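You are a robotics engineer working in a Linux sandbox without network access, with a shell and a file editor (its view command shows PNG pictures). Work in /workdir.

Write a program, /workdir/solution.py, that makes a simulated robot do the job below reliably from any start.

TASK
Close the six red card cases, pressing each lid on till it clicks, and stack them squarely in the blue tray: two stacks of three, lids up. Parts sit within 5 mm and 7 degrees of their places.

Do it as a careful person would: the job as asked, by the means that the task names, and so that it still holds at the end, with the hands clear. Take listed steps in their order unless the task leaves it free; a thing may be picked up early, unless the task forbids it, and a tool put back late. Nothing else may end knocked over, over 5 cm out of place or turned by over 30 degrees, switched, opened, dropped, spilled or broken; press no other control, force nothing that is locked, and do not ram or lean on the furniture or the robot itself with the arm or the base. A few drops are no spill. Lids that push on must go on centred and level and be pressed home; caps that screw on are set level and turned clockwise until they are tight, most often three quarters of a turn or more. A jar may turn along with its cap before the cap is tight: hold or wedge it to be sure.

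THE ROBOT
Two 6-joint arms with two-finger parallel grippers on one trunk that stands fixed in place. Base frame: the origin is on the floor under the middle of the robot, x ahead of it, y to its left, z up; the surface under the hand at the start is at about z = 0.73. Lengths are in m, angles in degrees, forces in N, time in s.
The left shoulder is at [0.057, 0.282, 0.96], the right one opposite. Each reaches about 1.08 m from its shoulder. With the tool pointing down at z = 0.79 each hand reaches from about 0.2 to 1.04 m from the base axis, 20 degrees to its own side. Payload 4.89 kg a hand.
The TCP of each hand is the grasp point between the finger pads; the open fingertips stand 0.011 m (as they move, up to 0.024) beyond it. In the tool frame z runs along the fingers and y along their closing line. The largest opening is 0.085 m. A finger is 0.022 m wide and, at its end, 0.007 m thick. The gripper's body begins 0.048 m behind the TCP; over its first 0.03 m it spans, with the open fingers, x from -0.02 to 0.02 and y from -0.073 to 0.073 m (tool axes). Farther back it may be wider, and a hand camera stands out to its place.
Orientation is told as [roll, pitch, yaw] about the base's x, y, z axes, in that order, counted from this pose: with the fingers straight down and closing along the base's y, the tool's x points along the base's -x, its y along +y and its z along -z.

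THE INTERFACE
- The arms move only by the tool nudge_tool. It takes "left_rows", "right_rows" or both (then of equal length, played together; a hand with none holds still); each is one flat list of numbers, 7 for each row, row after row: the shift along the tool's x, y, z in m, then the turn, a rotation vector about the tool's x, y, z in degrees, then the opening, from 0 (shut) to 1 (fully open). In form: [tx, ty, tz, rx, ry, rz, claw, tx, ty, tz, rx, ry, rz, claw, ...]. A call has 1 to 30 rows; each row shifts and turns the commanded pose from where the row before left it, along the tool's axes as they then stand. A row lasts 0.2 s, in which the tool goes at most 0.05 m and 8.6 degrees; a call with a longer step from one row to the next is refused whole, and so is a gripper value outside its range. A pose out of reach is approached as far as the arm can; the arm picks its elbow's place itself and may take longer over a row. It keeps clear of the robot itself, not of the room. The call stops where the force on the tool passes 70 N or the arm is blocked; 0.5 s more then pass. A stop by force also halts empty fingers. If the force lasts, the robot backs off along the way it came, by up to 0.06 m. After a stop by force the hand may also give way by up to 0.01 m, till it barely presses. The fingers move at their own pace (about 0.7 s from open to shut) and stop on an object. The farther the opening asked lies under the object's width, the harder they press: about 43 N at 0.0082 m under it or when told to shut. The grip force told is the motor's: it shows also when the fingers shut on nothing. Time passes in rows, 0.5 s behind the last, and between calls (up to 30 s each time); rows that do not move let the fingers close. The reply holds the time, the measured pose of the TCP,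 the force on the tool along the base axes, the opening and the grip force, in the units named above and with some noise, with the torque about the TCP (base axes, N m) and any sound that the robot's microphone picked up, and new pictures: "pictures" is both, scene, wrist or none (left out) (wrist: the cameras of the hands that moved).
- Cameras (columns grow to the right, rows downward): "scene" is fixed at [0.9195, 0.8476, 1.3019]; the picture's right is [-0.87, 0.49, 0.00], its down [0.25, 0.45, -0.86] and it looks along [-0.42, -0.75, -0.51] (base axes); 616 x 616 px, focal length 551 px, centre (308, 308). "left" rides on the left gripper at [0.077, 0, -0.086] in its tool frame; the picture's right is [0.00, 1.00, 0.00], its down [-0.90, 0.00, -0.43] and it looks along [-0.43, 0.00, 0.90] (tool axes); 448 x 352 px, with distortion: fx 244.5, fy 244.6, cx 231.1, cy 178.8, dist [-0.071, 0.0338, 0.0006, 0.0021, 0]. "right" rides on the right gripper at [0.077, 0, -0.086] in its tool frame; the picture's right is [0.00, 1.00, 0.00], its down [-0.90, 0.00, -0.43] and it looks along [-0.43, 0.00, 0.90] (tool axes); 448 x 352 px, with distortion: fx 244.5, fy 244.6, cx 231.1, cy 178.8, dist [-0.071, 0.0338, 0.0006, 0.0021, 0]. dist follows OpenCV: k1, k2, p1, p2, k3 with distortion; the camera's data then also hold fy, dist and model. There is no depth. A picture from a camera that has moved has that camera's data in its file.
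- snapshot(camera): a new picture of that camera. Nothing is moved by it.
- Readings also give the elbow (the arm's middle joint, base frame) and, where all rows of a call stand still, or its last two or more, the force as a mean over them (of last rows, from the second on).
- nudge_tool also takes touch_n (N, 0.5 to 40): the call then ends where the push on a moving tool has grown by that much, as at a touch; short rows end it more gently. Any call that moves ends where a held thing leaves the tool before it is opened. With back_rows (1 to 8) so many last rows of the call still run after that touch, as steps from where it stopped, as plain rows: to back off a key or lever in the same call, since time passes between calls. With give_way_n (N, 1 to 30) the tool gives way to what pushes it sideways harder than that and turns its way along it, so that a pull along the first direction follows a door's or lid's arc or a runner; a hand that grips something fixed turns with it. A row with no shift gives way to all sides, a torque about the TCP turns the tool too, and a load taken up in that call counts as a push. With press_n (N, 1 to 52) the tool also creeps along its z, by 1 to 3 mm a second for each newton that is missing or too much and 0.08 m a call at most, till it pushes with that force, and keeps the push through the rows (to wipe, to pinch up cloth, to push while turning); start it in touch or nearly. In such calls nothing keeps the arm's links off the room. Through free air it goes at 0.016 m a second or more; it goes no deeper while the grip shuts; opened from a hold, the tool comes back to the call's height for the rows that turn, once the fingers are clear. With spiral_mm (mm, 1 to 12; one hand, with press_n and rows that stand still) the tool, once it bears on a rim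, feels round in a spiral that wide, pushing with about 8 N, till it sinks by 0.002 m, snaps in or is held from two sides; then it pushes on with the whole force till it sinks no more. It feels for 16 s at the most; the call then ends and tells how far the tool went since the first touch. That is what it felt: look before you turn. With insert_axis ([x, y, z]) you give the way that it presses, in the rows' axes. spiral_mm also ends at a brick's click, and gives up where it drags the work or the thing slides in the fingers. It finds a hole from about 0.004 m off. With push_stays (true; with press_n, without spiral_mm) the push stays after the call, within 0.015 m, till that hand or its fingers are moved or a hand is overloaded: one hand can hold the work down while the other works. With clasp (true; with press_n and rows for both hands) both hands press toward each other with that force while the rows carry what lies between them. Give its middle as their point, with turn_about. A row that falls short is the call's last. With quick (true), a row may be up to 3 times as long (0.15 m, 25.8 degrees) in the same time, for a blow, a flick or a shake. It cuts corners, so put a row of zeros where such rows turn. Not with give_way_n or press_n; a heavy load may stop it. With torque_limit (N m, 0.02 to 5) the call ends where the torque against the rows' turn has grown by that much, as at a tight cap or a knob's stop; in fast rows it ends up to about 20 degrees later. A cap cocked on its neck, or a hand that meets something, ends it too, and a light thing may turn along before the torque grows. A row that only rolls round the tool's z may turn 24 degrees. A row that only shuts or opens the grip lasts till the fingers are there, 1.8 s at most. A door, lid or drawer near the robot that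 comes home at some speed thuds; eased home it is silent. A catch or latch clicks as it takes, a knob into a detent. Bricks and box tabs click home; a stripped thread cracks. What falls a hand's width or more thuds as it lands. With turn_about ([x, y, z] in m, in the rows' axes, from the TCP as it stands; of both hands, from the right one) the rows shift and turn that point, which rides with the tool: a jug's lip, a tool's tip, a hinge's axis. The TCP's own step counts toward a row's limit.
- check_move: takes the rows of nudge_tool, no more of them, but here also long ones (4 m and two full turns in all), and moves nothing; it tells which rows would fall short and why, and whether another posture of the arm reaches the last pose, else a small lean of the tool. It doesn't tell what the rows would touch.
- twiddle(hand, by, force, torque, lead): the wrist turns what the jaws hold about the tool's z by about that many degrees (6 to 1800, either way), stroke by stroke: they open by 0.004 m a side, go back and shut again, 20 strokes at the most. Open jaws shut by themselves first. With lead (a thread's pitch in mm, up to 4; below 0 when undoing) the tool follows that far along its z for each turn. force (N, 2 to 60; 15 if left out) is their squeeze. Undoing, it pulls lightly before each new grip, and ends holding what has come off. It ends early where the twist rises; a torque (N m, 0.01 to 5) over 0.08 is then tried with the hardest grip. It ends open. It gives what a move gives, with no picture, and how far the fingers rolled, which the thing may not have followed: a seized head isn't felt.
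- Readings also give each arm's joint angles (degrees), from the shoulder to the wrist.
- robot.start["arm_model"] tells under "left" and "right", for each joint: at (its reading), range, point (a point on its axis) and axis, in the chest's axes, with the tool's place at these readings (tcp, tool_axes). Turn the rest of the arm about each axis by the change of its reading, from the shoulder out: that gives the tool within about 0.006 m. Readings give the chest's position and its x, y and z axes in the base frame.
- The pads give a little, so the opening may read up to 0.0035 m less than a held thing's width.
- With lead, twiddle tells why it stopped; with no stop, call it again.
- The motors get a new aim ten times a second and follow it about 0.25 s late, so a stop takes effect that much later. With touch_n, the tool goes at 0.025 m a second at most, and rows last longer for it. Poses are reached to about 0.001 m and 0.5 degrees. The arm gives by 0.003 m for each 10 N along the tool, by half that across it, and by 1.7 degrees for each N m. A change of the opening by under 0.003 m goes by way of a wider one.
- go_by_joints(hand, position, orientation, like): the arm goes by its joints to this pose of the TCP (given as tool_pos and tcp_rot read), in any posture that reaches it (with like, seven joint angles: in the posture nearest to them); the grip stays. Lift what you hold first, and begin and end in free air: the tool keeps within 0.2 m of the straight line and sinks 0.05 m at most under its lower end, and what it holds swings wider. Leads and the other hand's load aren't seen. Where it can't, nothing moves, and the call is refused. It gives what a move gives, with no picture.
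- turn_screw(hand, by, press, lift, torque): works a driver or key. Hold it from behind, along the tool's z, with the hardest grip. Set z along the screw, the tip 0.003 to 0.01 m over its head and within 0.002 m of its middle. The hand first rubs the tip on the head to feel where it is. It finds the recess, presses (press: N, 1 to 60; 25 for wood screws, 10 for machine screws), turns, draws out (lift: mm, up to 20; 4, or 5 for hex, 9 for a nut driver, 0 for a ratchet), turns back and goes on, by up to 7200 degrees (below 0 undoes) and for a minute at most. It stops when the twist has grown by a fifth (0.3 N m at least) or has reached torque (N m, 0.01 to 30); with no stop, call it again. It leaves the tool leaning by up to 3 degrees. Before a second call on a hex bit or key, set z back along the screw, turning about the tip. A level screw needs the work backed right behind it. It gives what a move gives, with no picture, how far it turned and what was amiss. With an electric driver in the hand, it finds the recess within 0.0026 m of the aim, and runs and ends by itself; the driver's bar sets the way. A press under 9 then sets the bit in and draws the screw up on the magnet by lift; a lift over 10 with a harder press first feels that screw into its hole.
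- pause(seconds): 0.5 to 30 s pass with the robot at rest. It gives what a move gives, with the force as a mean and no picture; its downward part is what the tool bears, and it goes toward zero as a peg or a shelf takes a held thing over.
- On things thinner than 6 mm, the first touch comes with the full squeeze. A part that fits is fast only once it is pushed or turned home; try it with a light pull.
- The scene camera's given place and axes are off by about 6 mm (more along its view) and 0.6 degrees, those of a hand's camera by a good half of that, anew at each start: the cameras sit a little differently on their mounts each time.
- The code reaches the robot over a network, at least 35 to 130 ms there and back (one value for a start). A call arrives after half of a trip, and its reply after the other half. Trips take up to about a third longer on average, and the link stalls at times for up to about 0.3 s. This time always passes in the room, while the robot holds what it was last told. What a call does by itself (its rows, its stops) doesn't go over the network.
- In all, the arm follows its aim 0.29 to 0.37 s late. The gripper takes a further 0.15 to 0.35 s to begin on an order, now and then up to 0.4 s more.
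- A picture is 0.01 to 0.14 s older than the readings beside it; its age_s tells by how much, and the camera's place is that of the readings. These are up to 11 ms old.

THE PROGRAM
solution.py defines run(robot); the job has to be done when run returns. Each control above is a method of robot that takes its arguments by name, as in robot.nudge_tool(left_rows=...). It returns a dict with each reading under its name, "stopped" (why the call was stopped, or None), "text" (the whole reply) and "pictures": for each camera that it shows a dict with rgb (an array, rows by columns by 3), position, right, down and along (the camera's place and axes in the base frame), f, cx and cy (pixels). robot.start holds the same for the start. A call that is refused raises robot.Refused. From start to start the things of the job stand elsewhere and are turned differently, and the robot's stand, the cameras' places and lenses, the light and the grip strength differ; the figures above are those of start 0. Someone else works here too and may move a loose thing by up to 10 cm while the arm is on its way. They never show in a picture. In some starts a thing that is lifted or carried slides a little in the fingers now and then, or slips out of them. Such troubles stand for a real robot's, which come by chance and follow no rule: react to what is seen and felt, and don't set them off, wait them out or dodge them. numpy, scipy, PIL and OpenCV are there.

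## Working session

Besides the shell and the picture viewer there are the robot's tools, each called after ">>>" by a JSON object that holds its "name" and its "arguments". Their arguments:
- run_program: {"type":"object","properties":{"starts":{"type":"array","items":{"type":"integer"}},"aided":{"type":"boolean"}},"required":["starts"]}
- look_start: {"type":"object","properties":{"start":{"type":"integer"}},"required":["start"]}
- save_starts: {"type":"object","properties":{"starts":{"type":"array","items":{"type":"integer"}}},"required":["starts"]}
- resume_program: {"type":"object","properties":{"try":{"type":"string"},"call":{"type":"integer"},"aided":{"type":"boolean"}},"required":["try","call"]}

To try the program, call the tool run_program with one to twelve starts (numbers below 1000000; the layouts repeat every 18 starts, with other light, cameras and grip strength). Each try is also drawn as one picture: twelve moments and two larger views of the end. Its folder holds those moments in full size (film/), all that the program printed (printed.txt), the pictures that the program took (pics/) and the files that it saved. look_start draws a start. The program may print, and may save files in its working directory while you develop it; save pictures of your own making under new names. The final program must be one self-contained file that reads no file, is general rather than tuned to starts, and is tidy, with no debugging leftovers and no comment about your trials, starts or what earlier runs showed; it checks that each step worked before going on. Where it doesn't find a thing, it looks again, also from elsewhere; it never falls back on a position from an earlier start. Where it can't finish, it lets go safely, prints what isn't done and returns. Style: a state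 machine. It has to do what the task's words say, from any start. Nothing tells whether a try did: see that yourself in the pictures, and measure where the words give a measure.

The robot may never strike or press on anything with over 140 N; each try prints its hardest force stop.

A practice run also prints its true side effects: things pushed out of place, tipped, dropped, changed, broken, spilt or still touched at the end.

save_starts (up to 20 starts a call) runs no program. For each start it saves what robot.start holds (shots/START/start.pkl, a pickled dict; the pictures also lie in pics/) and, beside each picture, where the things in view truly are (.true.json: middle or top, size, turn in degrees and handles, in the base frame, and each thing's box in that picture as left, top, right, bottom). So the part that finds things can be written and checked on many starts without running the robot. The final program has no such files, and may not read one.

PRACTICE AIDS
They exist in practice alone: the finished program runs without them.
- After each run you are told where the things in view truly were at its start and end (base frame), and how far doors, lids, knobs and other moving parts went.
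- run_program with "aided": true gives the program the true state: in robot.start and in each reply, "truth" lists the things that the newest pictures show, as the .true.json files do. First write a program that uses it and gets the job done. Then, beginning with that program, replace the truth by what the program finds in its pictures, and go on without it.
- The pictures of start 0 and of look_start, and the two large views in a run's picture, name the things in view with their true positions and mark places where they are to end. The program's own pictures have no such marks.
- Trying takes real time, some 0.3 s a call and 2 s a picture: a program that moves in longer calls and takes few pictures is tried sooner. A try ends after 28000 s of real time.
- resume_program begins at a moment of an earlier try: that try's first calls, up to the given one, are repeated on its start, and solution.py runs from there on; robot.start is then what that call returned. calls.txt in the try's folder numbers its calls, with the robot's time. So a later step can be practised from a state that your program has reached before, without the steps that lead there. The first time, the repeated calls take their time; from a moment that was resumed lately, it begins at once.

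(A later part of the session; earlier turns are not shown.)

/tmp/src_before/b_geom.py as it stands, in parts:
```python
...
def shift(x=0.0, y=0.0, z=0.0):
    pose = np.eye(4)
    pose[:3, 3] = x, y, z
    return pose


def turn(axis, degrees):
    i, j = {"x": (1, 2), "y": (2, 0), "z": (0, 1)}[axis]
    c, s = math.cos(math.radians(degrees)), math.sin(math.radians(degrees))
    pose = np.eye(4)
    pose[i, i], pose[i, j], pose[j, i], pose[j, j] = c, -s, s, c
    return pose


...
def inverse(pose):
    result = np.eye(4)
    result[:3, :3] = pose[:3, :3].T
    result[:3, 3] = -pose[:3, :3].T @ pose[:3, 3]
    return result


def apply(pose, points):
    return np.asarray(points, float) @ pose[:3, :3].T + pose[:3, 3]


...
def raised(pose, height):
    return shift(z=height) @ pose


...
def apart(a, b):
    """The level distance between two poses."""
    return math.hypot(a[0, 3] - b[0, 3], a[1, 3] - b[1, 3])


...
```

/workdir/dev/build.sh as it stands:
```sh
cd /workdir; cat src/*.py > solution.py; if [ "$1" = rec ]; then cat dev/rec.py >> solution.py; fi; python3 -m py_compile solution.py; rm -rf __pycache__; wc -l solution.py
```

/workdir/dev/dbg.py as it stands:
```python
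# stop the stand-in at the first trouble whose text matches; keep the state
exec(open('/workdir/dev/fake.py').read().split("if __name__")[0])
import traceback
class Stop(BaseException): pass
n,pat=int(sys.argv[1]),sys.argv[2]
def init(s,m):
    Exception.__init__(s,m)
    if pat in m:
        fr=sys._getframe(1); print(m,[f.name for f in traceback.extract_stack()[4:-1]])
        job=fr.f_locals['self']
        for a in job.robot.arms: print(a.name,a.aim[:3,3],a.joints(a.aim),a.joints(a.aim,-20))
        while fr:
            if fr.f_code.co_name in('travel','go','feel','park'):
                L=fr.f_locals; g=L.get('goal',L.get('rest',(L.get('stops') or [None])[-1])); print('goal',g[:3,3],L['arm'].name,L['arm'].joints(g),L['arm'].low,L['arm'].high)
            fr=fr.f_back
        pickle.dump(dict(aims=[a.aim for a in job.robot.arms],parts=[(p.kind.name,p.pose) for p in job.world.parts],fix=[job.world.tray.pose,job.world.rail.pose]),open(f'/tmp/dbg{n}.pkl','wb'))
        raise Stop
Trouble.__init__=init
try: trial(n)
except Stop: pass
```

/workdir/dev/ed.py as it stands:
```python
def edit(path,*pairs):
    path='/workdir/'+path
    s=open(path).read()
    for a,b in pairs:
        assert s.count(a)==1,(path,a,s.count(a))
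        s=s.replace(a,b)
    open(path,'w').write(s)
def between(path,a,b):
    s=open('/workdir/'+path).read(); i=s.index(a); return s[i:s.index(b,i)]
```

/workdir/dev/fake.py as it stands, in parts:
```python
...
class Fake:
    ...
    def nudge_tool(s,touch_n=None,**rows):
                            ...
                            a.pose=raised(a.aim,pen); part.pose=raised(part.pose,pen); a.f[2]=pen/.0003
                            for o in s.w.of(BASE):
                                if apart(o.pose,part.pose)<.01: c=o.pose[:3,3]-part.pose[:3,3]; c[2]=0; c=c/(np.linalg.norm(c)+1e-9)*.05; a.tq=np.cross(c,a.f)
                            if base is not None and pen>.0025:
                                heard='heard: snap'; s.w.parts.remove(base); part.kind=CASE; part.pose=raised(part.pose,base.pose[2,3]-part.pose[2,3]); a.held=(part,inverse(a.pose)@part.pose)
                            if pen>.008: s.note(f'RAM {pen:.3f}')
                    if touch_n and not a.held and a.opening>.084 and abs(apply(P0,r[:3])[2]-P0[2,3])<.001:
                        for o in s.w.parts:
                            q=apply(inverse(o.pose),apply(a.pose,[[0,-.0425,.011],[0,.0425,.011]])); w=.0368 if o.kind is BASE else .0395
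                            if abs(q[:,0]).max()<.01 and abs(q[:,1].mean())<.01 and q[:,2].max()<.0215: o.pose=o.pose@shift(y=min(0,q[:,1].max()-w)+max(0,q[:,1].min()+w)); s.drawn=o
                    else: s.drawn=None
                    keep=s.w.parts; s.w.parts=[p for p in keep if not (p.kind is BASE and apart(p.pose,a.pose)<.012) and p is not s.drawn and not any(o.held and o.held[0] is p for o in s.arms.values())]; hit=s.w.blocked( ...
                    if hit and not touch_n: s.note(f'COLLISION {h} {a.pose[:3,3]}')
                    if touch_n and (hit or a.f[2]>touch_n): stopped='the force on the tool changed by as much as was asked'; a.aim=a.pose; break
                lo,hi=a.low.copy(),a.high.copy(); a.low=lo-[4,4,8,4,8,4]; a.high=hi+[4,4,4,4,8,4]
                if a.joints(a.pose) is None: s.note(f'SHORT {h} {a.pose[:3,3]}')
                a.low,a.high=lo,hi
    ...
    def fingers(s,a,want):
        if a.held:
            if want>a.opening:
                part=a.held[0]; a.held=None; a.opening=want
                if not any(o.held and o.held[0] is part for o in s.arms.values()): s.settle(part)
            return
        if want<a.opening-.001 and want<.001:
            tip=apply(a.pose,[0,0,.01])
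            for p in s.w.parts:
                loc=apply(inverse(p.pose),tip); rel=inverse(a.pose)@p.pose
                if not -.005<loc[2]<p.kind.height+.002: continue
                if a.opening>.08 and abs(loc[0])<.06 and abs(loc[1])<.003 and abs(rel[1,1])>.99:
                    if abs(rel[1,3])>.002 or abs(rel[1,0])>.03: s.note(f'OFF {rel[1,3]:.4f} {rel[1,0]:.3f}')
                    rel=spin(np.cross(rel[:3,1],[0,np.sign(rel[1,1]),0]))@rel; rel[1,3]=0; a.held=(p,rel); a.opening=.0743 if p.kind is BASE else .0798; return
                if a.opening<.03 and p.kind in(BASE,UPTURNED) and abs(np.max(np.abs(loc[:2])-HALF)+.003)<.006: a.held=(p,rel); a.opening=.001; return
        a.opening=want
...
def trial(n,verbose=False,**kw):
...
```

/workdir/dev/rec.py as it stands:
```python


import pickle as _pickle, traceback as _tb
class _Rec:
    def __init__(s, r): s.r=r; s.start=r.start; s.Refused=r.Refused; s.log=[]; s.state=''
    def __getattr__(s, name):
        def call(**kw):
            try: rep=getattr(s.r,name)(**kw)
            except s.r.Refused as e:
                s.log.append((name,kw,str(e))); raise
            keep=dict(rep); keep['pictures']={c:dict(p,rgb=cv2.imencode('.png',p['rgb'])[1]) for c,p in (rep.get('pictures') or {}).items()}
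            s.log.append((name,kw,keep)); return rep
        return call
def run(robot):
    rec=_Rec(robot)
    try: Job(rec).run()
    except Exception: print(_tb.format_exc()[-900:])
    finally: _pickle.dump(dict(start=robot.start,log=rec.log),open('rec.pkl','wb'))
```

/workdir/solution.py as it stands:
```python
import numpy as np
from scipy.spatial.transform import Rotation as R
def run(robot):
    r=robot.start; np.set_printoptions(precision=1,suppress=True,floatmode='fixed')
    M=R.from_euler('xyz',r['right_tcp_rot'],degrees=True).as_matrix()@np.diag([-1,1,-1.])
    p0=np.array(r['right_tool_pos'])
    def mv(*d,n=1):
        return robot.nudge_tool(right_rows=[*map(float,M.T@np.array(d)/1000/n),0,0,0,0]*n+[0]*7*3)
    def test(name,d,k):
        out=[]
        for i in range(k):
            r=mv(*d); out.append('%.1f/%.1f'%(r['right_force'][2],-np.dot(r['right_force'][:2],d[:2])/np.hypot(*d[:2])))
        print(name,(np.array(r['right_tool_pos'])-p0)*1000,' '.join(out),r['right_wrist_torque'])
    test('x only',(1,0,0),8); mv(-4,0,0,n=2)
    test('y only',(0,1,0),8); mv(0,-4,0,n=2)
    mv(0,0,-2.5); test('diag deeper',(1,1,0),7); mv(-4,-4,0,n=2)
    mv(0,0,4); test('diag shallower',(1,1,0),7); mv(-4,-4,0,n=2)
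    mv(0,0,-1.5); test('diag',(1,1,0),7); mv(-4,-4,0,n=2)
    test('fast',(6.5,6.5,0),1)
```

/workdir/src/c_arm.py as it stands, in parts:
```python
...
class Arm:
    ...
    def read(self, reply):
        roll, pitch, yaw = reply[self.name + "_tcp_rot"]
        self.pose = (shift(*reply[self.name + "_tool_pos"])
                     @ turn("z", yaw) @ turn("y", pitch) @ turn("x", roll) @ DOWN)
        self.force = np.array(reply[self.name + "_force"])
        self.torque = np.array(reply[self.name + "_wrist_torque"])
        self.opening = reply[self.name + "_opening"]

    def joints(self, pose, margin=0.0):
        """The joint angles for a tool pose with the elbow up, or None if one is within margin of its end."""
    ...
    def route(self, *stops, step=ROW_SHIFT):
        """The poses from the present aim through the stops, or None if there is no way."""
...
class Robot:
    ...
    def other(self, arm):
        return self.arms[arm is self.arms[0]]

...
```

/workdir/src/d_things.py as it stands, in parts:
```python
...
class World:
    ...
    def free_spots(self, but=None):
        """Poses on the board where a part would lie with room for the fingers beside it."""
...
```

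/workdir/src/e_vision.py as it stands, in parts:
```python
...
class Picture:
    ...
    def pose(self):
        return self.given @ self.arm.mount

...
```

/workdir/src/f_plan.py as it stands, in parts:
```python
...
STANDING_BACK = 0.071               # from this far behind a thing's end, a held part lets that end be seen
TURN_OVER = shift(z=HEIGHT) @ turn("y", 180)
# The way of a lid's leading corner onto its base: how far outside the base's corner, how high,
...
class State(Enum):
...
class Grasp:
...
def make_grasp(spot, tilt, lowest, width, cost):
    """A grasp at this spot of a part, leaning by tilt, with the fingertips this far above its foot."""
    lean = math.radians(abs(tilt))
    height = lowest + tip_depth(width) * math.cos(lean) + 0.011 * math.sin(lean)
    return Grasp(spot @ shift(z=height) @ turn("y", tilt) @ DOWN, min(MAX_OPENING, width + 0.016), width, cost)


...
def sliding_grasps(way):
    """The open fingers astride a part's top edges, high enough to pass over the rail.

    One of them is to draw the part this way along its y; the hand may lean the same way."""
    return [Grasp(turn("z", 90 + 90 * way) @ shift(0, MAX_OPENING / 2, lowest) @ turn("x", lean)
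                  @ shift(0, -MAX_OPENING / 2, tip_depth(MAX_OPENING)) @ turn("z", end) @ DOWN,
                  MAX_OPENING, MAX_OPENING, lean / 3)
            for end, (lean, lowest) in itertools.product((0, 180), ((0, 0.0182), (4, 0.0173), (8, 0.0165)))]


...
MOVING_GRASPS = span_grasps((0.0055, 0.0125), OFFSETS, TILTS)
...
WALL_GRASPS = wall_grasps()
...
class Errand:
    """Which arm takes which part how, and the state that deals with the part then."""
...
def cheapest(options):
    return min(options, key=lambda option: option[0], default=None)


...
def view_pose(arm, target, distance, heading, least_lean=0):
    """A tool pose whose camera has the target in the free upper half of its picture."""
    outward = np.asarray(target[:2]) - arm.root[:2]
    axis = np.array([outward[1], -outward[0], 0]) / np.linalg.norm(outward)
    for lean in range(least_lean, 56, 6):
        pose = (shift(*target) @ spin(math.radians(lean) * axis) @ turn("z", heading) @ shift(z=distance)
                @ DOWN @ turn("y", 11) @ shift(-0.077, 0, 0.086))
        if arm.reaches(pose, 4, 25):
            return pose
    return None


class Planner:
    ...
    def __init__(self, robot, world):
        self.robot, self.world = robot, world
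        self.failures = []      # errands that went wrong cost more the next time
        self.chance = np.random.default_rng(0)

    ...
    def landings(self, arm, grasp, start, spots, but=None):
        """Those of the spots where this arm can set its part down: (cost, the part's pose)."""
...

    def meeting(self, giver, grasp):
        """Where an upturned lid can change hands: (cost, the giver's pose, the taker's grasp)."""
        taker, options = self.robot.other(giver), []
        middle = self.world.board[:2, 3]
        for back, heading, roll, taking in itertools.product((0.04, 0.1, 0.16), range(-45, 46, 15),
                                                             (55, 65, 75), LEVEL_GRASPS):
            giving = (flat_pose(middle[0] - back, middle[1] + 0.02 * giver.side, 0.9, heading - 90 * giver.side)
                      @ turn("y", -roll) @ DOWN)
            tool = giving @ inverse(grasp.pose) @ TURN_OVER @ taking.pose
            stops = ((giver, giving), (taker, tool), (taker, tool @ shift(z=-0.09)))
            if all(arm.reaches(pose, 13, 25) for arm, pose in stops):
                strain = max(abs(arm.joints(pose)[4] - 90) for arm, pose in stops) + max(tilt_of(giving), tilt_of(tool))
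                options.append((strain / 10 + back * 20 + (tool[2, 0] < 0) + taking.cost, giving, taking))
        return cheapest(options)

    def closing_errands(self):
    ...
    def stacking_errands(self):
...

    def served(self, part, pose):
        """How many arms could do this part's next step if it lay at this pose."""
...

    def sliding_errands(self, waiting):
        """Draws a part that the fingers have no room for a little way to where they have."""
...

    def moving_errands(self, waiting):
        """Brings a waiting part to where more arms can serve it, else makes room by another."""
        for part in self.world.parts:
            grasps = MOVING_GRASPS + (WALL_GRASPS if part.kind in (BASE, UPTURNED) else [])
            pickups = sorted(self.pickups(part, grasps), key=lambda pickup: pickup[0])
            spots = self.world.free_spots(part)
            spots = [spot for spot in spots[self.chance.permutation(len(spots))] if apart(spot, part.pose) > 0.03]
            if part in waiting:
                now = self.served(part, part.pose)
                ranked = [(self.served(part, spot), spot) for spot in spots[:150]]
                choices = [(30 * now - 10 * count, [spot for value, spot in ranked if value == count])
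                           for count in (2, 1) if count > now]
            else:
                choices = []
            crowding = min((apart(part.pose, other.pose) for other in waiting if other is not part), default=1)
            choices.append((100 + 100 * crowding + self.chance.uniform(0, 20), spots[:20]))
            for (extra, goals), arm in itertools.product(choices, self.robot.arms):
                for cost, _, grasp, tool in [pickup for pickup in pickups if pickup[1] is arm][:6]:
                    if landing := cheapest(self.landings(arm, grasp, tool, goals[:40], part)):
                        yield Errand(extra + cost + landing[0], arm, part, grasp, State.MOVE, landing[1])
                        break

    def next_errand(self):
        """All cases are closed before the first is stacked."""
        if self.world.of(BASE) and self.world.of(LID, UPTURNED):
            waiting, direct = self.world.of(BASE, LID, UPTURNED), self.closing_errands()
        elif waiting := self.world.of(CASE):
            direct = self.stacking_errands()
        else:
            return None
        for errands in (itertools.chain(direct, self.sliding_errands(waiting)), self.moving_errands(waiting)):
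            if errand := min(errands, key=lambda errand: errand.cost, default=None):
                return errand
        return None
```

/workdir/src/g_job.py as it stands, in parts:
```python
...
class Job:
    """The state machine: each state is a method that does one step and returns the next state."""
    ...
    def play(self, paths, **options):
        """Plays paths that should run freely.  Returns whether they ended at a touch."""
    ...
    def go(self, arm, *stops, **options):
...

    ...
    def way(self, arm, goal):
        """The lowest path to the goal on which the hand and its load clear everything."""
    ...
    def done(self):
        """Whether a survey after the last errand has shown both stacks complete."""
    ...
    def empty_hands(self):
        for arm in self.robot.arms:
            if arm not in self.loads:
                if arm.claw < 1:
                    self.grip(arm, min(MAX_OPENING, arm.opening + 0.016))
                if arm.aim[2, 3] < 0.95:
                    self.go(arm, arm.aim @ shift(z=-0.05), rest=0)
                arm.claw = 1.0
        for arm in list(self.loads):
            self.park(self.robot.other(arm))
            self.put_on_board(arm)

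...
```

```bash
cd /workdir && export OMP_NUM_THREADS=1 && cat > /tmp/e3.py <<'E'
exec(open('/workdir/dev/ed.py').read())
edit('src/f_plan.py',('stops = ((giver, giving), (taker, tool), (taker, tool @ shift(z=-0.09)))','stops = [(arm, pose @ shift(z=-away)) for arm, pose in ((giver, giving), (taker, tool)) for away in (0, 0.09)]'))
edit('src/g_job.py',
('''                if arm.aim[2, 3] < 0.95:
                    self.go(arm, arm.aim @ shift(z=-0.05), rest=0)
''','''                if arm.aim[2, 3] < 0.93 and (path := arm.route(arm.aim @ shift(z=-0.05))):
                    self.play({arm: path}, rest=0)
'''))
E
python3 /tmp/e3.py; cat > /tmp/t.py <<'E'
s=open('/workdir/dev/dbg.py').read().replace('try: trial(n)','''
lo=Job.lower
def lower(s,arm,tool,*a,**k):
    w=s.way(arm,raised(tool,.05)); r=lo(s,arm,tool,*a,**k); print('lower',arm.aim[:3,3],tool[:3,3],arm.joints(tool),w is not None,r,s.link.notes[-1:]); return r
Job.lower=lower
try: trial(n,True)''')
exec(s)
E
(python3 /tmp/t.py 11 "free spot" > /tmp/f1.txt 2>&1 & python3 dev/fake.py 6  > /tmp/f2.txt 2>&1; wait); cat /tmp/f1.txt; head -24 /tmp/f2.txt
```

```text
Drb [ 0.573 -0.369  0.742] -29.4 0.009000000000000001
Hr32 [ 0.492 -0.29   0.742] -14.4 None
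Cr [ 0.524 -0.097  0.742] 1.9 None
Cr [0.668 0.056 0.742] 4.3 None
Mll15 [0.947 0.355 0.741] -37.9 [0.712 0.059 0.742]
lower [0.712 0.059 0.763] [0.712 0.059 0.763] [ 23.126  48.743  81.542 135.992 103.895  67.408] True True []
Mlb [0.769 0.179 0.742] -15.4 [ 0.597 -0.024  0.742]
lower [ 0.597 -0.024  0.761] [ 0.597 -0.024  0.761] [ 28.483  43.757  88.657 132.414  90.     73.461] True True []
Cl [0.712 0.059 0.742] 2.7 None
Mlb28 [1.004 0.222 0.742] -11.6 [0.769 0.115 0.742]
lower [0.769 0.115 0.764] [0.769 0.115 0.764] [  21.003   52.284   79.904  144.4    115.393 -116.78 ] True True []
Cl [0.892 0.109 0.742] 2.4 None
Mlu45w [1.083 0.14  0.742] -3.1 [0.947 0.163 0.742]
lower [0.905 0.121 0.825] [0.905 0.121 0.773] [  3.425  61.807  72.973 171.57   62.002 147.882] True False []
lower [0.945 0.194 0.825] [0.945 0.194 0.773] [ -2.201  63.939  67.288 165.409  58.733 142.611] True False []
lower [0.88  0.259 0.825] [0.88  0.259 0.773] [ -7.789  56.231  84.484 171.866  55.715 137.017] True False []
lower [0.84  0.186 0.825] [0.84  0.186 0.773] [ -1.879  54.318  90.341 179.002  58.915 142.923] True False []
lower [1.01  0.129 0.825] [1.01  0.129 0.773] [  2.465  74.778  43.603 154.757  61.43  147.007] True False []
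there was no free spot to set the part down ['move', 'put_on_board']
left [1.01  0.129 0.766] [  2.465  75.477  43.311 155.163  61.43  147.007] [  2.465  75.477  43.311 155.163  61.43  147.007]
right [ 0.45 -0.42  1.  ] [-20.087 -14.095 123.476 109.381  90.    -20.087] [-20.087 -14.095 123.476 109.381  90.    -20.087]
Dlb [0.722 0.219 0.742] -29.4 -0.018000000000000006
Dlu [0.967 0.415 0.742] -28.4 0.012000000000000004
Hr32 [ 0.853 -0.307  0.742] -13.5 None
Drb4 [ 0.966 -0.305  0.742] -26.5 0.025500000000000005
Cl [0.738 0.417 0.742] 0.9 None
Cr [0.767 0.05  0.742] 4.0 None
Mrb [ 0.729 -0.367  0.742] -15.2 [ 0.738 -0.025  0.742]
Cl [0.853 0.258 0.742] 4.7 None
Dlb4 [0.966 0.255 0.742] -27.1 0.012000000000000004
Dlb [0.954 0.255 0.742] -29.4 0.024000000000000004
Mlu [0.955 0.414 0.742] -5.7 [0.738 0.415 0.742]
Hl32 [0.738 0.415 0.742] -14.7 None
Mrc [ 0.94  -0.306  0.742] 122.0 [ 0.899 -0.285  0.742]
Mrc [ 0.899 -0.285  0.742] 122.5 [ 0.853 -0.305  0.742]
Mlc [0.853 0.417 0.742] 124.4 [0.807 0.375 0.742]
Mlc [0.739 0.213 0.742] 123.4 [0.761 0.235 0.742]
Mrc [ 0.853 -0.305  0.742] 128.1 [ 0.83  -0.285  0.742]
Mlc [0.807 0.375 0.742] 131.5 [0.83  0.395 0.742]
Mlc [0.83  0.395 0.742] 122.7 [0.807 0.435 0.742]
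Mlc [0.761 0.235 0.742] 122.1 [0.738 0.215 0.742]
Mlc [0.807 0.435 0.742] 127.2 [0.784 0.415 0.742]
Mrc [ 0.742 -0.159  0.742] 126.9 [ 0.807 -0.145  0.742]
Mrc [ 0.83  -0.285  0.742] 124.0 [ 0.807 -0.265  0.742]
Mlc [0.738 0.215 0.742] 126.7 [0.761 0.235 0.742]
```

```bash
cd /workdir && export OMP_NUM_THREADS=1 && cat > /tmp/e4.py <<'E'
exec(open('/workdir/dev/ed.py').read())
P='src/f_plan.py'
edit(P,
(between(P,'    return [Grasp(turn("z", 90 + 90 * way)','\n\n\nOFFSETS'),
'''    return [make_grasp(turn("z", 90 + 90 * way) @ shift(0, MAX_OPENING / 2, lowest) @ turn("x", lean)
                       @ shift(0, -MAX_OPENING / 2) @ turn("z", end) @ shift(-0.003 * np.sign(tilt)),
                       tilt, 0, MAX_OPENING, lean / 3 + abs(tilt) / 8)
            for end, tilt, (lean, lowest) in itertools.product(
                (0, 180), (0, -28, 28), ((0, 0.0182), (4, 0.0173), (8, 0.0165)))]'''),
('''        self.chance = np''','''        self.detours = 0        # errands since a lid was last put on or a case stacked
        self.chance = np'''),
(between(P,'        """All cases are closed before','        return None\n\n# ---') if False else open('/workdir/'+P).read().split('def next_errand(self):\n')[1],
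'''        """All cases are closed before the first is stacked, unless one of them cannot be closed."""
        pairs = self.world.of(BASE) and self.world.of(LID, UPTURNED)
        for waiting, direct in ((pairs and self.world.of(BASE, LID, UPTURNED), self.closing_errands()),
                                (self.world.of(CASE), self.stacking_errands())):
            choices = [direct]
            if self.detours < MAX_DETOURS:
                choices = [itertools.chain(direct, self.sliding_errands(waiting)), self.moving_errands(waiting)]
            for errands in choices if waiting else []:
                if errand := min(errands, key=lambda errand: errand.cost, default=None):
                    self.detours = 0 if errand.then in (State.CLOSE, State.STACK) else self.detours + 1
                    return errand
        return None
'''),
('''TURN_OVER = ''','''MAX_DETOURS = 16
TURN_OVER = '''))
edit('dev/fake.py',('tip=apply(a.pose,[0,0,.01])','tip=apply(a.pose,[0,0,.01 if a.opening>.03 else .02])'))
E
python3 /tmp/e4.py; python3 - <<'E'
exec(open('/workdir/dev/lib.py').read())
for t in (-28,28):
    g=make_grasp(shift(-0.003*np.sign(t)),t,0,MAX_OPENING,0); P=apply(g.pose,g.points); print(t,P[np.argmin(P[:,2])]*1000)
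E
(python3 dev/fake.py 5 6 16 > /tmp/f1.txt 2>&1 & python3 dev/fake.py 8 11 > /tmp/f2.txt 2>&1; wait); cut -c1-300 /tmp/f1.txt /tmp/f2.txt | grep -v '^Done' | uniq -c
```

```text
-28 [ -1.54823633 -42.5          0.        ]
28 [  1.54823633 -42.5          0.        ]
      1 5 OK 578s calls 269 pics 84 cpu 61 Drb Drl Dlu Dlb Cl Hl32 Hr32 Cr Mrb Cr Mlb Cr Sr Sl Sr Sl Sr Sr15 []
      2 SLIDE: the base does not slide
      1 SLIDE: the lid does not slide
      2 SLIDE: the base does not slide
      1 SLIDE: the lid does not slide
      1 Not done: 6 cases are not stacked, and 6 of them are not closed.
      1 6 FAIL 256s calls 94 pics 96 cpu 119 Dlb Dlu Dlb28 Drb28 Drl28 Dlb28 Drb28 Drl28 []
      1 16 OK 581s calls 270 pics 82 cpu 89 Drb Dlu Hr32 Drb Cr Cl Cr Mlu Hl32 Mlbw Cl Sl15 Sr15 Sl15 Sr15 Sr15 Sl15 []
      1 SLIDE: the base does not slide
      1 SLIDE: the lid does not slide
      4 SLIDE: the base does not slide
      1 Not done: 6 cases are not stacked, and 3 of them are not closed.
      1 8 FAIL 401s calls 161 pics 102 cpu 115 Dlb Drb Hr32 Cr Cl Dlb28 Dll Dlb28 Dll4 Dlb29 Dlb29 Dlb28 []
      6 SLIDE: the base does not slide
      1 Not done: 6 cases are not stacked, and 4 of them are not closed.
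      1 11 FAIL 346s calls 132 pics 95 cpu 111 Drb Drb28 Drb28 Hr32 Drb28 Drb28 Drb28 Cr Drb28 []
```

```bash
cd /workdir && export OMP_NUM_THREADS=1 && cat > /tmp/e4.py <<'E'
exec(open('/workdir/dev/ed.py').read())
P='src/f_plan.py'
edit(P,('shift(-0.003 * np.sign(tilt))','shift(-0.0045 * np.sign(tilt))'),('lean / 3 + abs(tilt) / 8','lean / 3 + 3 * abs(tilt)'),
(between(P,'            choices = [direct]','        return None\n') if False else open('/workdir/'+P).read().split('self.stacking_errands())):\n')[1],
'''            errands = list(direct)
            if waiting and self.detours < MAX_DETOURS:
                errands += self.sliding_errands(waiting)
                if all(errand.cost > 20 for errand in errands):
                    errands += self.moving_errands(waiting)
            if errand := min(errands, key=lambda errand: errand.cost, default=None):
                self.detours = 0 if errand.then in (State.CLOSE, State.STACK) else self.detours + 1
                return errand
        return None
'''))
edit('dev/fake.py',('q=apply(inverse(o.pose),apply(a.pose,[[0,-.0425,.011],[0,.0425,.011]]))','xx=-.011*np.sign(a.pose[2,0])*(abs(a.pose[2,0])>.2); q=apply(inverse(o.pose),apply(a.pose,[[xx,-.0425,.011],[xx,.0425,.011]]))'))
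E
python3 /tmp/e4.py; (python3 dev/fake.py 6 8 > /tmp/f1.txt 2>&1 & python3 dev/fake.py 11 15 > /tmp/f2.txt 2>&1; wait); cut -c1-300 /tmp/f1.txt /tmp/f2.txt | grep -v '^Done' | uniq -c
```

```text
      1 6 OK 844s calls 404 pics 100 cpu 157 Dlb Dlu Hr32 Drb4 Cl Cr Mrb Cl Dlb4 Dlb Mlu Hl32 Drl28 Mrl15 Mrc Mlc Mrc Mrc Mrc Mrc Mlc Mlc Mlc Mrc Sr15 Mrl Cl Sl Sl Sl15 Sl Sr15 []
      1 CLOSE: the lid is no longer held as it was taken
      1 8 OK 754s calls 348 pics 101 cpu 158 Dlb Drb Hr32 Cr Cl Mlb Cl Cr Mlb15 Mlu45w Hl32 Mlb25w Mlb Mlc Mlc Mrc Drl Cr Sr Sl Sl Sl Sr Sl []
      1 11 OK 635s calls 298 pics 79 cpu 110 Drb Hr32 Cr Cr Mll15 Mlb Cl Mlb28 Cl Mlu45w Hl32 Mlb25w Cl Sl Sr Sr Sr Sr Sr []
      1 15 OK 620s calls 292 pics 87 cpu 107 Dlb Dlu Dlb Drb Cl Hl32 Hr32 Cr Mrb Cl Mlb Mlb Mrc Drl4 Cr Sr15 Sl Sl Sr28 Sr15 Sr28 []
```

```bash
cd /workdir && export OMP_NUM_THREADS=1 && cat > /tmp/e4.py <<'E'
exec(open('/workdir/dev/ed.py').read())
P='src/f_plan.py'
s=open('/workdir/'+P).read()
edit(P,(s[s.index('    def moving_errands'):],
'''    def spots(self, part, away):
        """Free spots at least this far from the part, with how many arms could serve it there."""
        spots = [spot for spot in self.world.free_spots(part) if apart(spot, part.pose) > away]
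        return [(self.served(part, spots[index]), spots[index]) for index in self.chance.permutation(len(spots))[:150]]

    def carrying_errands(self, part, goals, cost):
        """For each arm, the best way to bring the part to one of the goals."""
        grasps = MOVING_GRASPS + (WALL_GRASPS if part.kind in (BASE, UPTURNED) else [])
        pickups = sorted(self.pickups(part, grasps if goals else []), key=lambda pickup: pickup[0])
        for arm in self.robot.arms:
            for taking, _, grasp, tool in [pickup for pickup in pickups if pickup[1] is arm][:6]:
                if landing := cheapest(self.landings(arm, grasp, tool, goals[:40], part)):
                    yield Errand(cost + taking + landing[0], arm, part, grasp, State.MOVE, landing[1])
                    break

    def moving_errands(self, waiting):
        """Brings a waiting part to where more arms can serve it."""
        for part in waiting:
            now = self.served(part, part.pose) if part.lies_flat else 0
            spots = self.spots(part, 0.03) if now < 2 else []
            for arms in range(now + 1, 3):
                yield from self.carrying_errands(part, [spot for count, spot in spots if count == arms], 30 * now - 10 * arms)

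    def clearing_errands(self, waiting, direct):
        """Takes a part out of the way, best one without which something could be done."""
        parts = self.world.parts
        for part in parts:
            others = [other for other in waiting if other is not part]
            self.world.parts = [other for other in parts if other is not part]
            helps = any(itertools.chain(direct(), self.sliding_errands(others), self.moving_errands(others)))
            self.world.parts = parts
            crowding = min((apart(part.pose, other.pose) for other in others), default=1)
            goals = [spot for count, spot in self.spots(part, 0.12)
                     if count == 1 and all(apart(spot, other.pose) > 0.13 for other in others)]
            goals = goals or [spot for _, spot in self.spots(part, 0.05)]
            yield from self.carrying_errands(part, goals, 150 - 60 * helps + 50 * crowding + self.chance.uniform(0, 10))

    def next_errand(self):
        """All cases are closed before the first is stacked, unless one of them cannot be closed."""
        pairs = self.world.of(BASE) and self.world.of(LID, UPTURNED)
        for waiting, direct in ((pairs and self.world.of(BASE, LID, UPTURNED), self.closing_errands),
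                                (self.world.of(CASE), self.stacking_errands)):
            errands = list(direct())
            if waiting and self.detours < MAX_DETOURS:
                errands += self.sliding_errands(waiting)
                for bearable, more in ((20, self.moving_errands(waiting)), (90, self.clearing_errands(waiting, direct))):
                    if all(errand.cost > bearable for errand in errands):
                        errands += more
            if errand := min(errands, key=lambda errand: errand.cost, default=None):
                self.detours = 0 if errand.then in (State.CLOSE, State.STACK) else self.detours + 1
                return errand
        return None
'''))
E
python3 /tmp/e4.py; (python3 dev/fake.py 6 8 > /tmp/f1.txt 2>&1 & python3 dev/fake.py 11 15 16 > /tmp/f2.txt 2>&1; wait); cut -c1-300 /tmp/f1.txt /tmp/f2.txt | grep -v '^Done' | uniq -c
```

```text
      1 6 OK 663s calls 312 pics 91 cpu 104 Dlb Dlu Hr32 Drb4 Cl Cr Mrb Cl Dlb4 Dlb Mlu Hl32 Drl28 Mrl15 Mrc Mrl Cl Sl Sl15 Sl Sr15 Sl Sr15 []
      1 CLOSE: the lid is no longer held as it was taken
      1 8 OK 714s calls 328 pics 99 cpu 166 Dlb Drb Hr32 Cr Cl Mlb Cl Cr Mlb15 Mlu45w Hl32 Mlb25w Mlb Mlc Drl Cr Sr Sl Sl Sl Sr Sl []
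      1 11 OK 635s calls 298 pics 79 cpu 90 Drb Hr32 Cr Cr Mll15 Mlb Cl Mlb28 Cl Mlu45w Hl32 Mlb25w Cl Sl Sr Sr Sr Sr Sr []
      1 15 OK 601s calls 281 pics 85 cpu 103 Dlb Dlu Dlb Drb Cl Hl32 Hr32 Cr Mrb Cl Mlb Mlc Drl4 Cr Sr15 Sl Sl Sl Sl Sr28 []
      1 16 OK 581s calls 270 pics 82 cpu 84 Drb Dlu Hr32 Drb Cr Cl Cr Mlu Hl32 Mlbw Cl Sl15 Sr15 Sl15 Sr15 Sr15 Sl15 []
```

```bash
cd /workdir && sh dev/build.sh rec && ls runs/012_start79 && df -h /workdir | tail -1
```

```text
1728 solution.py
calls.txt
chk.pkl
film
film.png
pics
printed.txt
rec.pkl
solution.py
/dev/vda        252G  2.4G   79G   3% /
```

>>> {"name": "run_program", "arguments": {"starts": [77,78,80,83,87,88], "aided": true}}

```text
start 77: the program ran to its end; ended at 1240 s after 785 calls; force stops 0; side effects: none; picture: runs/015_start77/film.png
truly, at the start (base frame, m): red case base middle [0.681, 0.197, 0.753], turned 90.0 degrees; red case base middle [0.813, 0.396, 0.753], turned 85.0 degrees; red case base middle [0.832, 0.206, 0.753], turned 161.0 degrees; red case base middle [0.664, -0.333, 0.753], turned -175.0 degrees; red case base middle [0.804, -0.198, 0.753], turned 94.0 degrees; red case base middle [0.916, -0.355, 0.753], turned -88.0 degrees; red case lid middle [0.686, 0.449, 0.752], turned -113.0 degrees; red case lid middle [0.674, 0.018, 0.753], turned 135.0 degrees; red case lid middle [0.917, 0.365, 0.753], turned -88.0 degrees; red case lid middle [0.666, -0.134, 0.753], turned -8.0 degrees; red case lid middle [0.803, -0.357, 0.753], turned -93.0 degrees; red case lid middle [0.918, -0.195, 0.753], turned 88.0 degrees; closing kit board middle [0.808, 0.005, 0.748], turned -90.0 degrees; stacking tray middle [0.848, 0.005, 0.749], turned -90.0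 degrees; reject base with a missing corner middle [0.52, 0.71, 0.861], turned 98.0 degrees
truly, at the end (base frame, m): red case base middle [0.848, 0.062, 0.759], turned -180.0 degrees; red case base middle [0.851, 0.063, 0.809], turned 0.0 degrees; red case base middle [0.85, 0.062, 0.784], turned 0.0 degrees; red case base middle [0.849, -0.054, 0.784], turned 180.0 degrees; red case base middle [0.849, -0.055, 0.809], turned 0.0 degrees; red case lid middle [0.848, 0.062, 0.762], turned 0.0 degrees; red case lid middle [0.851, 0.063, 0.812], turned 0.0 degrees; red case lid middle [0.849, -0.054, 0.787], turned 180.0 degrees; red case lid middle [0.849, -0.054, 0.762], turned 0.0 degrees; red case lid middle [0.85, 0.062, 0.787], turned 180.0 degrees; red case lid middle [0.849, -0.055, 0.812], turned 180.0 degrees; reject base with a missing corner middle [0.52, 0.71, 0.861], turned 98.0 degrees
STACK: the case does not come to rest at its place
STACK: the case does not come to rest at its place
STACK: the case is no longer held as it was taken
STACK: the case does not come to rest at its place
STACK: the case does not come to rest at its place
STACK: the case does not come to rest at its place
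STACK: the case does not come to rest at its place
Done: six closed cases stand in the tray, in two stacks of three.

start 78: the program ran to its end; ended at 856 s after 444 calls; force stops 0; side effects: none; picture: runs/015_start78/film.png
truly, at the start (base frame, m): red case base middle [0.722, 0.219, 0.753], turned -108.0 degrees; red case base middle [0.853, 0.417, 0.753], turned 87.0 degrees; red case base middle [0.966, 0.255, 0.753], turned -92.0 degrees; red case base middle [0.729, -0.367, 0.753], turned 67.0 degrees; red case base middle [0.742, -0.159, 0.753], turned 179.0 degrees; red case base middle [0.966, -0.305, 0.753], turned -88.0 degrees; red case lid middle [0.738, 0.417, 0.753], turned -92.0 degrees; red case lid middle [0.853, 0.258, 0.753], turned 92.0 degrees; red case lid middle [0.967, 0.415, 0.753], turned -88.0 degrees; red case lid middle [0.767, 0.05, 0.753], turned -98.0 degrees; red case lid middle [0.853, -0.307, 0.753], turned -93.0 degrees; red case lid middle [0.968, -0.145, 0.753], turned 88.0 degrees; closing kit board middle [0.858, 0.055, 0.748], turned -90.0 degrees; stacking tray middle [0.898, 0.055, 0.749], turned -90.0 degrees
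truly, at the end (base frame, m): red case base middle [0.898, 0.113, 0.784], turned -180.0 degrees; red case base middle [0.899, 0.114, 0.809], turned 0.0 degrees; red case base middle [0.899, 0.113, 0.759], turned -180.0 degrees; red case base middle [0.9, -0.003, 0.784], turned -180.0 degrees; red case base middle [0.9, -0.003, 0.809], turned 0.0 degrees; red case lid middle [0.899, 0.114, 0.812], turned -180.0 degrees; red case lid middle [0.9, -0.003, 0.762], turned 0.0 degrees; red case lid middle [0.9, -0.003, 0.787], turned -180.0 degrees; red case lid middle [0.9, -0.003, 0.812], turned 0.0 degrees; red case lid middle [0.898, 0.113, 0.787], turned 0.0 degrees; red case lid middle [0.899, 0.113, 0.762], turned 0.0 degrees; ribbed case lid middle [0.42, 0.79, 0.864], turned -7.0 degrees; reject base with a missing corner middle [0.57, 0.76, 0.861], turned 98.0 degrees; card case middle [0.42, 0.79, 0.861], turned -7.0 degrees; ribbed case lid middle [0.24, 0.78, 0.864], turned 2.0 degrees; card case middle [0.24, 0.78, 0.861], turned 2.0 degrees
Done: six closed cases stand in the tray, in two stacks of three.

start 80: the program ran to its end; ended at 1185 s after 641 calls; force stops 0; side effects: none; picture: runs/015_start80/film.png
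truly, at the start (base frame, m): red case base middle [0.749, 0.22, 0.753], turned 23.0 degrees; red case base middle [1.004, 0.293, 0.753], turned 42.0 degrees; red case base middle [0.969, 0.098, 0.753], turned -137.0 degrees; red case base middle [0.342, -0.189, 0.752], turned -150.0 degrees; red case base middle [0.59, -0.097, 0.753], turned 124.0 degrees; red case base middle [0.573, -0.298, 0.753], turned -133.0 degrees; red case lid middle [0.951, 0.431, 0.75], turned -163.0 degrees; red case lid middle [0.892, 0.18, 0.753], turned 47.0 degrees; red case lid middle [1.083, 0.21, 0.753], turned -133.0 degrees; red case lid middle [0.552, 0.052, 0.753], turned -141.0 degrees; red case lid middle [0.492, -0.219, 0.753], turned -138.0 degrees; red case lid middle [0.688, -0.186, 0.753], turned 43.0 degrees; closing kit board middle [0.752, 0.033, 0.748], turned -135.0 degrees; stacking tray middle [0.78, 0.005, 0.749], turned -135.0 degrees
truly, at the end (base frame, m): red case base middle [0.822, 0.045, 0.784], turned 135.0 degrees; red case base middle [0.822, 0.046, 0.759], turned 135.0 degrees; red case base middle [0.823, 0.044, 0.809], turned -44.0 degrees; red case base middle [0.738, -0.036, 0.809], turned -45.0 degrees; red case base middle [0.74, -0.037, 0.784], turned -44.0 degrees; red case lid middle [0.822, 0.046, 0.762], turned -45.0 degrees; red case lid middle [0.74, -0.036, 0.762], turned -45.0 degrees; red case lid middle [0.823, 0.044, 0.812], turned -44.0 degrees; red case lid middle [0.74, -0.037, 0.787], turned -44.0 degrees; red case lid middle [0.822, 0.045, 0.787], turned 135.0 degrees; red case lid middle [0.738, -0.036, 0.812], turned -45.0 degrees; blue t-shirt middle [0.786, -0.564, 0.774]
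CLOSE: the base is not where it was
CLOSE: the base is not where it was
CLOSE: the lid slipped out of the right hand
CLOSE: the lid is no longer held as it was taken
Done: six closed cases stand in the tray, in two stacks of three.

start 83: the program ran to its end; ended at 703 s after 385 calls; force stops 0; side effects: none; picture: runs/015_start83/film.png
truly, at the start (base frame, m): red case base middle [0.769, 0.179, 0.753], turned 128.0 degrees; red case base middle [1.004, 0.222, 0.753], turned 42.0 degrees; red case base middle [0.969, 0.027, 0.753], turned -137.0 degrees; red case base middle [0.412, -0.21, 0.753], turned -138.0 degrees; red case base middle [0.627, -0.196, 0.753], turned -142.0 degrees; red case base middle [0.573, -0.369, 0.753], turned -133.0 degrees; red case lid middle [0.948, 0.356, 0.752], turned 58.0 degrees; red case lid middle [0.892, 0.109, 0.753], turned 47.0 degrees; red case lid middle [1.083, 0.14, 0.753], turned -133.0 degrees; red case lid middle [0.524, -0.097, 0.753], turned -133.0 degrees; red case lid middle [0.492, -0.29, 0.753], turned -138.0 degrees; red case lid middle [0.668, 0.056, 0.753], turned 147.0 degrees; stacking tray middle [0.78, -0.066, 0.749], turned -135.0 degrees; closing kit board middle [0.752, -0.038, 0.748], turned -135.0 degrees
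truly, at the end (base frame, m): red case base middle [0.821, -0.027, 0.784], turned 135.0 degrees; red case base middle [0.821, -0.026, 0.759], turned 135.0 degrees; red case base middle [0.821, -0.027, 0.809], turned -45.0 degrees; red case base middle [0.739, -0.108, 0.784], turned -45.0 degrees; red case base middle [0.738, -0.109, 0.809], turned -45.0 degrees; red case lid middle [0.821, -0.026, 0.762], turned 135.0 degrees; red case lid middle [0.821, -0.027, 0.787], turned 135.0 degrees; red case lid middle [0.738, -0.108, 0.762], turned 135.0 degrees; red case lid middle [0.738, -0.109, 0.812], turned -45.0 degrees; red case lid middle [0.739, -0.108, 0.787], turned -45.0 degrees; red case lid middle [0.821, -0.027, 0.812], turned 135.0 degrees
Done: six closed cases stand in the tray, in two stacks of three.

start 87: the program ran to its end; ended at 4297 s after 1911 calls; force stops 0; side effects: none; picture: runs/015_start87/film.png
truly, at the start (base frame, m): red case base middle [0.673, 0.232, 0.753], turned -115.0 degrees; red case base middle [0.794, 0.531, 0.753], turned -101.0 degrees; red case base middle [0.916, 0.305, 0.753], turned -92.0 degrees; red case base middle [0.677, -0.35, 0.751], turned -119.0 degrees; red case base middle [0.804, -0.098, 0.753], turned 94.0 degrees; red case base middle [0.916, -0.255, 0.753], turned -88.0 degrees; red case lid middle [0.659, 0.563, 0.749], turned 103.0 degrees; red case lid middle [0.803, 0.308, 0.753], turned 92.0 degrees; red case lid middle [0.917, 0.465, 0.753], turned -88.0 degrees; red case lid middle [0.675, -0.056, 0.753], turned -163.0 degrees; red case lid middle [0.803, -0.257, 0.753], turned -93.0 degrees; red case lid middle [0.918, -0.095, 0.753], turned 88.0 degrees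; closing kit board middle [0.808, 0.105, 0.748], turned -90.0 degrees; stacking tray middle [0.848, 0.105, 0.749], turned -90.0 degrees
truly, at the end (base frame, m): red case base middle [0.85, 0.046, 0.759], turned 180.0 degrees; red case base middle [0.9, 0.305, 0.753], turned -92.0 degrees; red case base middle [0.891, -0.235, 0.753], turned -90.0 degrees; red case base middle [0.85, 0.046, 0.784], turned 180.0 degrees; red case lid middle [0.9, 0.305, 0.756], turned 88.0 degrees; red case lid middle [0.891, -0.235, 0.756], turned 90.0 degrees; red case lid middle [0.85, 0.046, 0.787], turned -180.0 degrees; red case lid middle [0.85, 0.046, 0.762], turned 180.0 degrees; red case lid middle [0.847, 0.165, 0.787], turned 0.0 degrees; reject base with a missing corner middle [0.52, 0.81, 0.861], turned 98.0 degrees; ribbed case lid middle [0.37, 0.84, 0.864], turned -7.0 degrees
PRESS: there is no lid on the base
STACK: the case does not come to rest at its place
STACK: the case does not come to rest at its place
Not done: 2 cases are not stacked, and 1 of them are not closed.

start 88: the program ran to its end; ended at 902 s after 522 calls; force stops 0; side effects: none; picture: runs/015_start88/film.png
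truly, at the start (base frame, m): red case base middle [0.741, 0.21, 0.753], turned -87.0 degrees; red case base middle [0.853, 0.367, 0.753], turned 87.0 degrees; red case base middle [0.966, 0.205, 0.753], turned -92.0 degrees; red case base middle [0.74, -0.357, 0.753], turned -93.0 degrees; red case base middle [0.87, -0.202, 0.753], turned 112.0 degrees; red case base middle [0.966, -0.355, 0.753], turned -88.0 degrees; red case lid middle [0.738, 0.367, 0.753], turned -92.0 degrees; red case lid middle [0.853, 0.208, 0.753], turned 92.0 degrees; red case lid middle [0.967, 0.365, 0.753], turned -88.0 degrees; red case lid middle [0.739, -0.198, 0.753], turned -88.0 degrees; red case lid middle [0.853, -0.357, 0.753], turned -93.0 degrees; red case lid middle [0.735, -0.048, 0.753], turned -94.0 degrees; closing kit board middle [0.858, 0.005, 0.748], turned -90.0 degrees; stacking tray middle [0.898, 0.005, 0.749], turned -90.0 degrees
truly, at the end (base frame, m): red case base middle [0.899, 0.063, 0.759], turned 180.0 degrees; red case base middle [0.9, 0.063, 0.784], turned 0.0 degrees; red case base middle [0.899, 0.063, 0.809], turned -180.0 degrees; red case base middle [0.897, -0.052, 0.809], turned -1.0 degrees; red case base middle [0.899, -0.052, 0.784], turned 0.0 degrees; red case lid middle [0.9, 0.063, 0.787], turned 180.0 degrees; red case lid middle [0.899, 0.063, 0.812], turned 0.0 degrees; red case lid middle [0.899, -0.053, 0.762], turned -1.0 degrees; red case lid middle [0.897, -0.052, 0.812], turned -1.0 degrees; red case lid middle [0.899, 0.063, 0.762], turned 179.0 degrees; red case lid middle [0.899, -0.052, 0.787], turned 0.0 degrees
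CLOSE: the lid is no longer held as it was taken
STACK: the case does not come to rest at its place
Done: six closed cases stand in the tray, in two stacks of three.
```

```bash
cd /workdir && export OMP_NUM_THREADS=1 && cat > dev/logs.sh <<'E'
# logs.sh PREFIX : per-call logs of all tries of a batch, two at a time
cd /workdir; export OMP_NUM_THREADS=1
ls -d runs/$1_start* | sed 's/.*start//' | xargs -P2 -I{} sh -c "timeout 500 python3 -u dev/rp.py $1_start{} 0 9999 > /tmp/l{}.txt 2>&1"
E
sh dev/logs.sh 015; for n in 77 78 80 83 87 88; do echo == $n; grep '>>' /tmp/l$n.txt | cut -c1-90; done
```

```text
Still running in the background as job /tmp/bash_jobs.1000/ed806d196f4c (pid 5353).
```

```bash
cd /workdir; cat /tmp/bash_jobs.1000/ed806d196f4c/stdout; wc -l /tmp/l{77,78,80,83,87,88}.txt; ls -l --time-style=full-iso runs/015*/rec.pkl | awk '{print $7,$9}'
```

```text
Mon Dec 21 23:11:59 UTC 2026
== 77
   >> 266 STACK: the case does not come to rest at its place
   >> 326 STACK: the case does not come to rest at its place
   >> 365 STACK: the case is no longer held as it was taken
   >> 427 STACK: the case does not come to rest at its place
   >> 490 STACK: the case does not come to rest at its place
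   >> 554 STACK: the case does not come to rest at its place
   >> 616 STACK: the case does not come to rest at its place
   >> 784 Done: six closed cases stand in the tray, in two stacks of three.
== 78
   >> 443 Done: six closed cases stand in the tray, in two stacks of three.
== 80
   >> 97 CLOSE: the base is not where it was
   >> 143 CLOSE: the base is not where it was
   >> 189 CLOSE: the lid slipped out of the right hand
   >> 332 CLOSE: the lid is no longer held as it was taken
   >> 640 Done: six closed cases stand in the tray, in two stacks of three.
== 83
   >> 384 Done: six closed cases stand in the tray, in two stacks of three.
== 87
   >> 84 PRESS: there is no lid on the base
   >> 546 STACK: the case does not come to rest at its place
   >> 810 STACK: the case does not come to rest at its place
== 88
   >> 173 CLOSE: the lid is no longer held as it was taken
   >> 339 STACK: the case does not come to rest at its place
   >> 521 Done: six closed cases stand in the tray, in two stacks of three.
   858 /tmp/l77.txt
   461 /tmp/l78.txt
   684 /tmp/l80.txt
   400 /tmp/l83.txt
  1010 /tmp/l87.txt
   555 /tmp/l88.txt
  3968 total
21:33:10.274346550 runs/015_start77/rec.pkl
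21:23:57.442351925 runs/015_start78/rec.pkl
21:30:25.810348149 runs/015_start80/rec.pkl
21:21:13.386353519 runs/015_start83/rec.pkl
23:07:09.426291731 runs/015_start87/rec.pkl
21:25:33.018350995 runs/015_start88/rec.pkl
```

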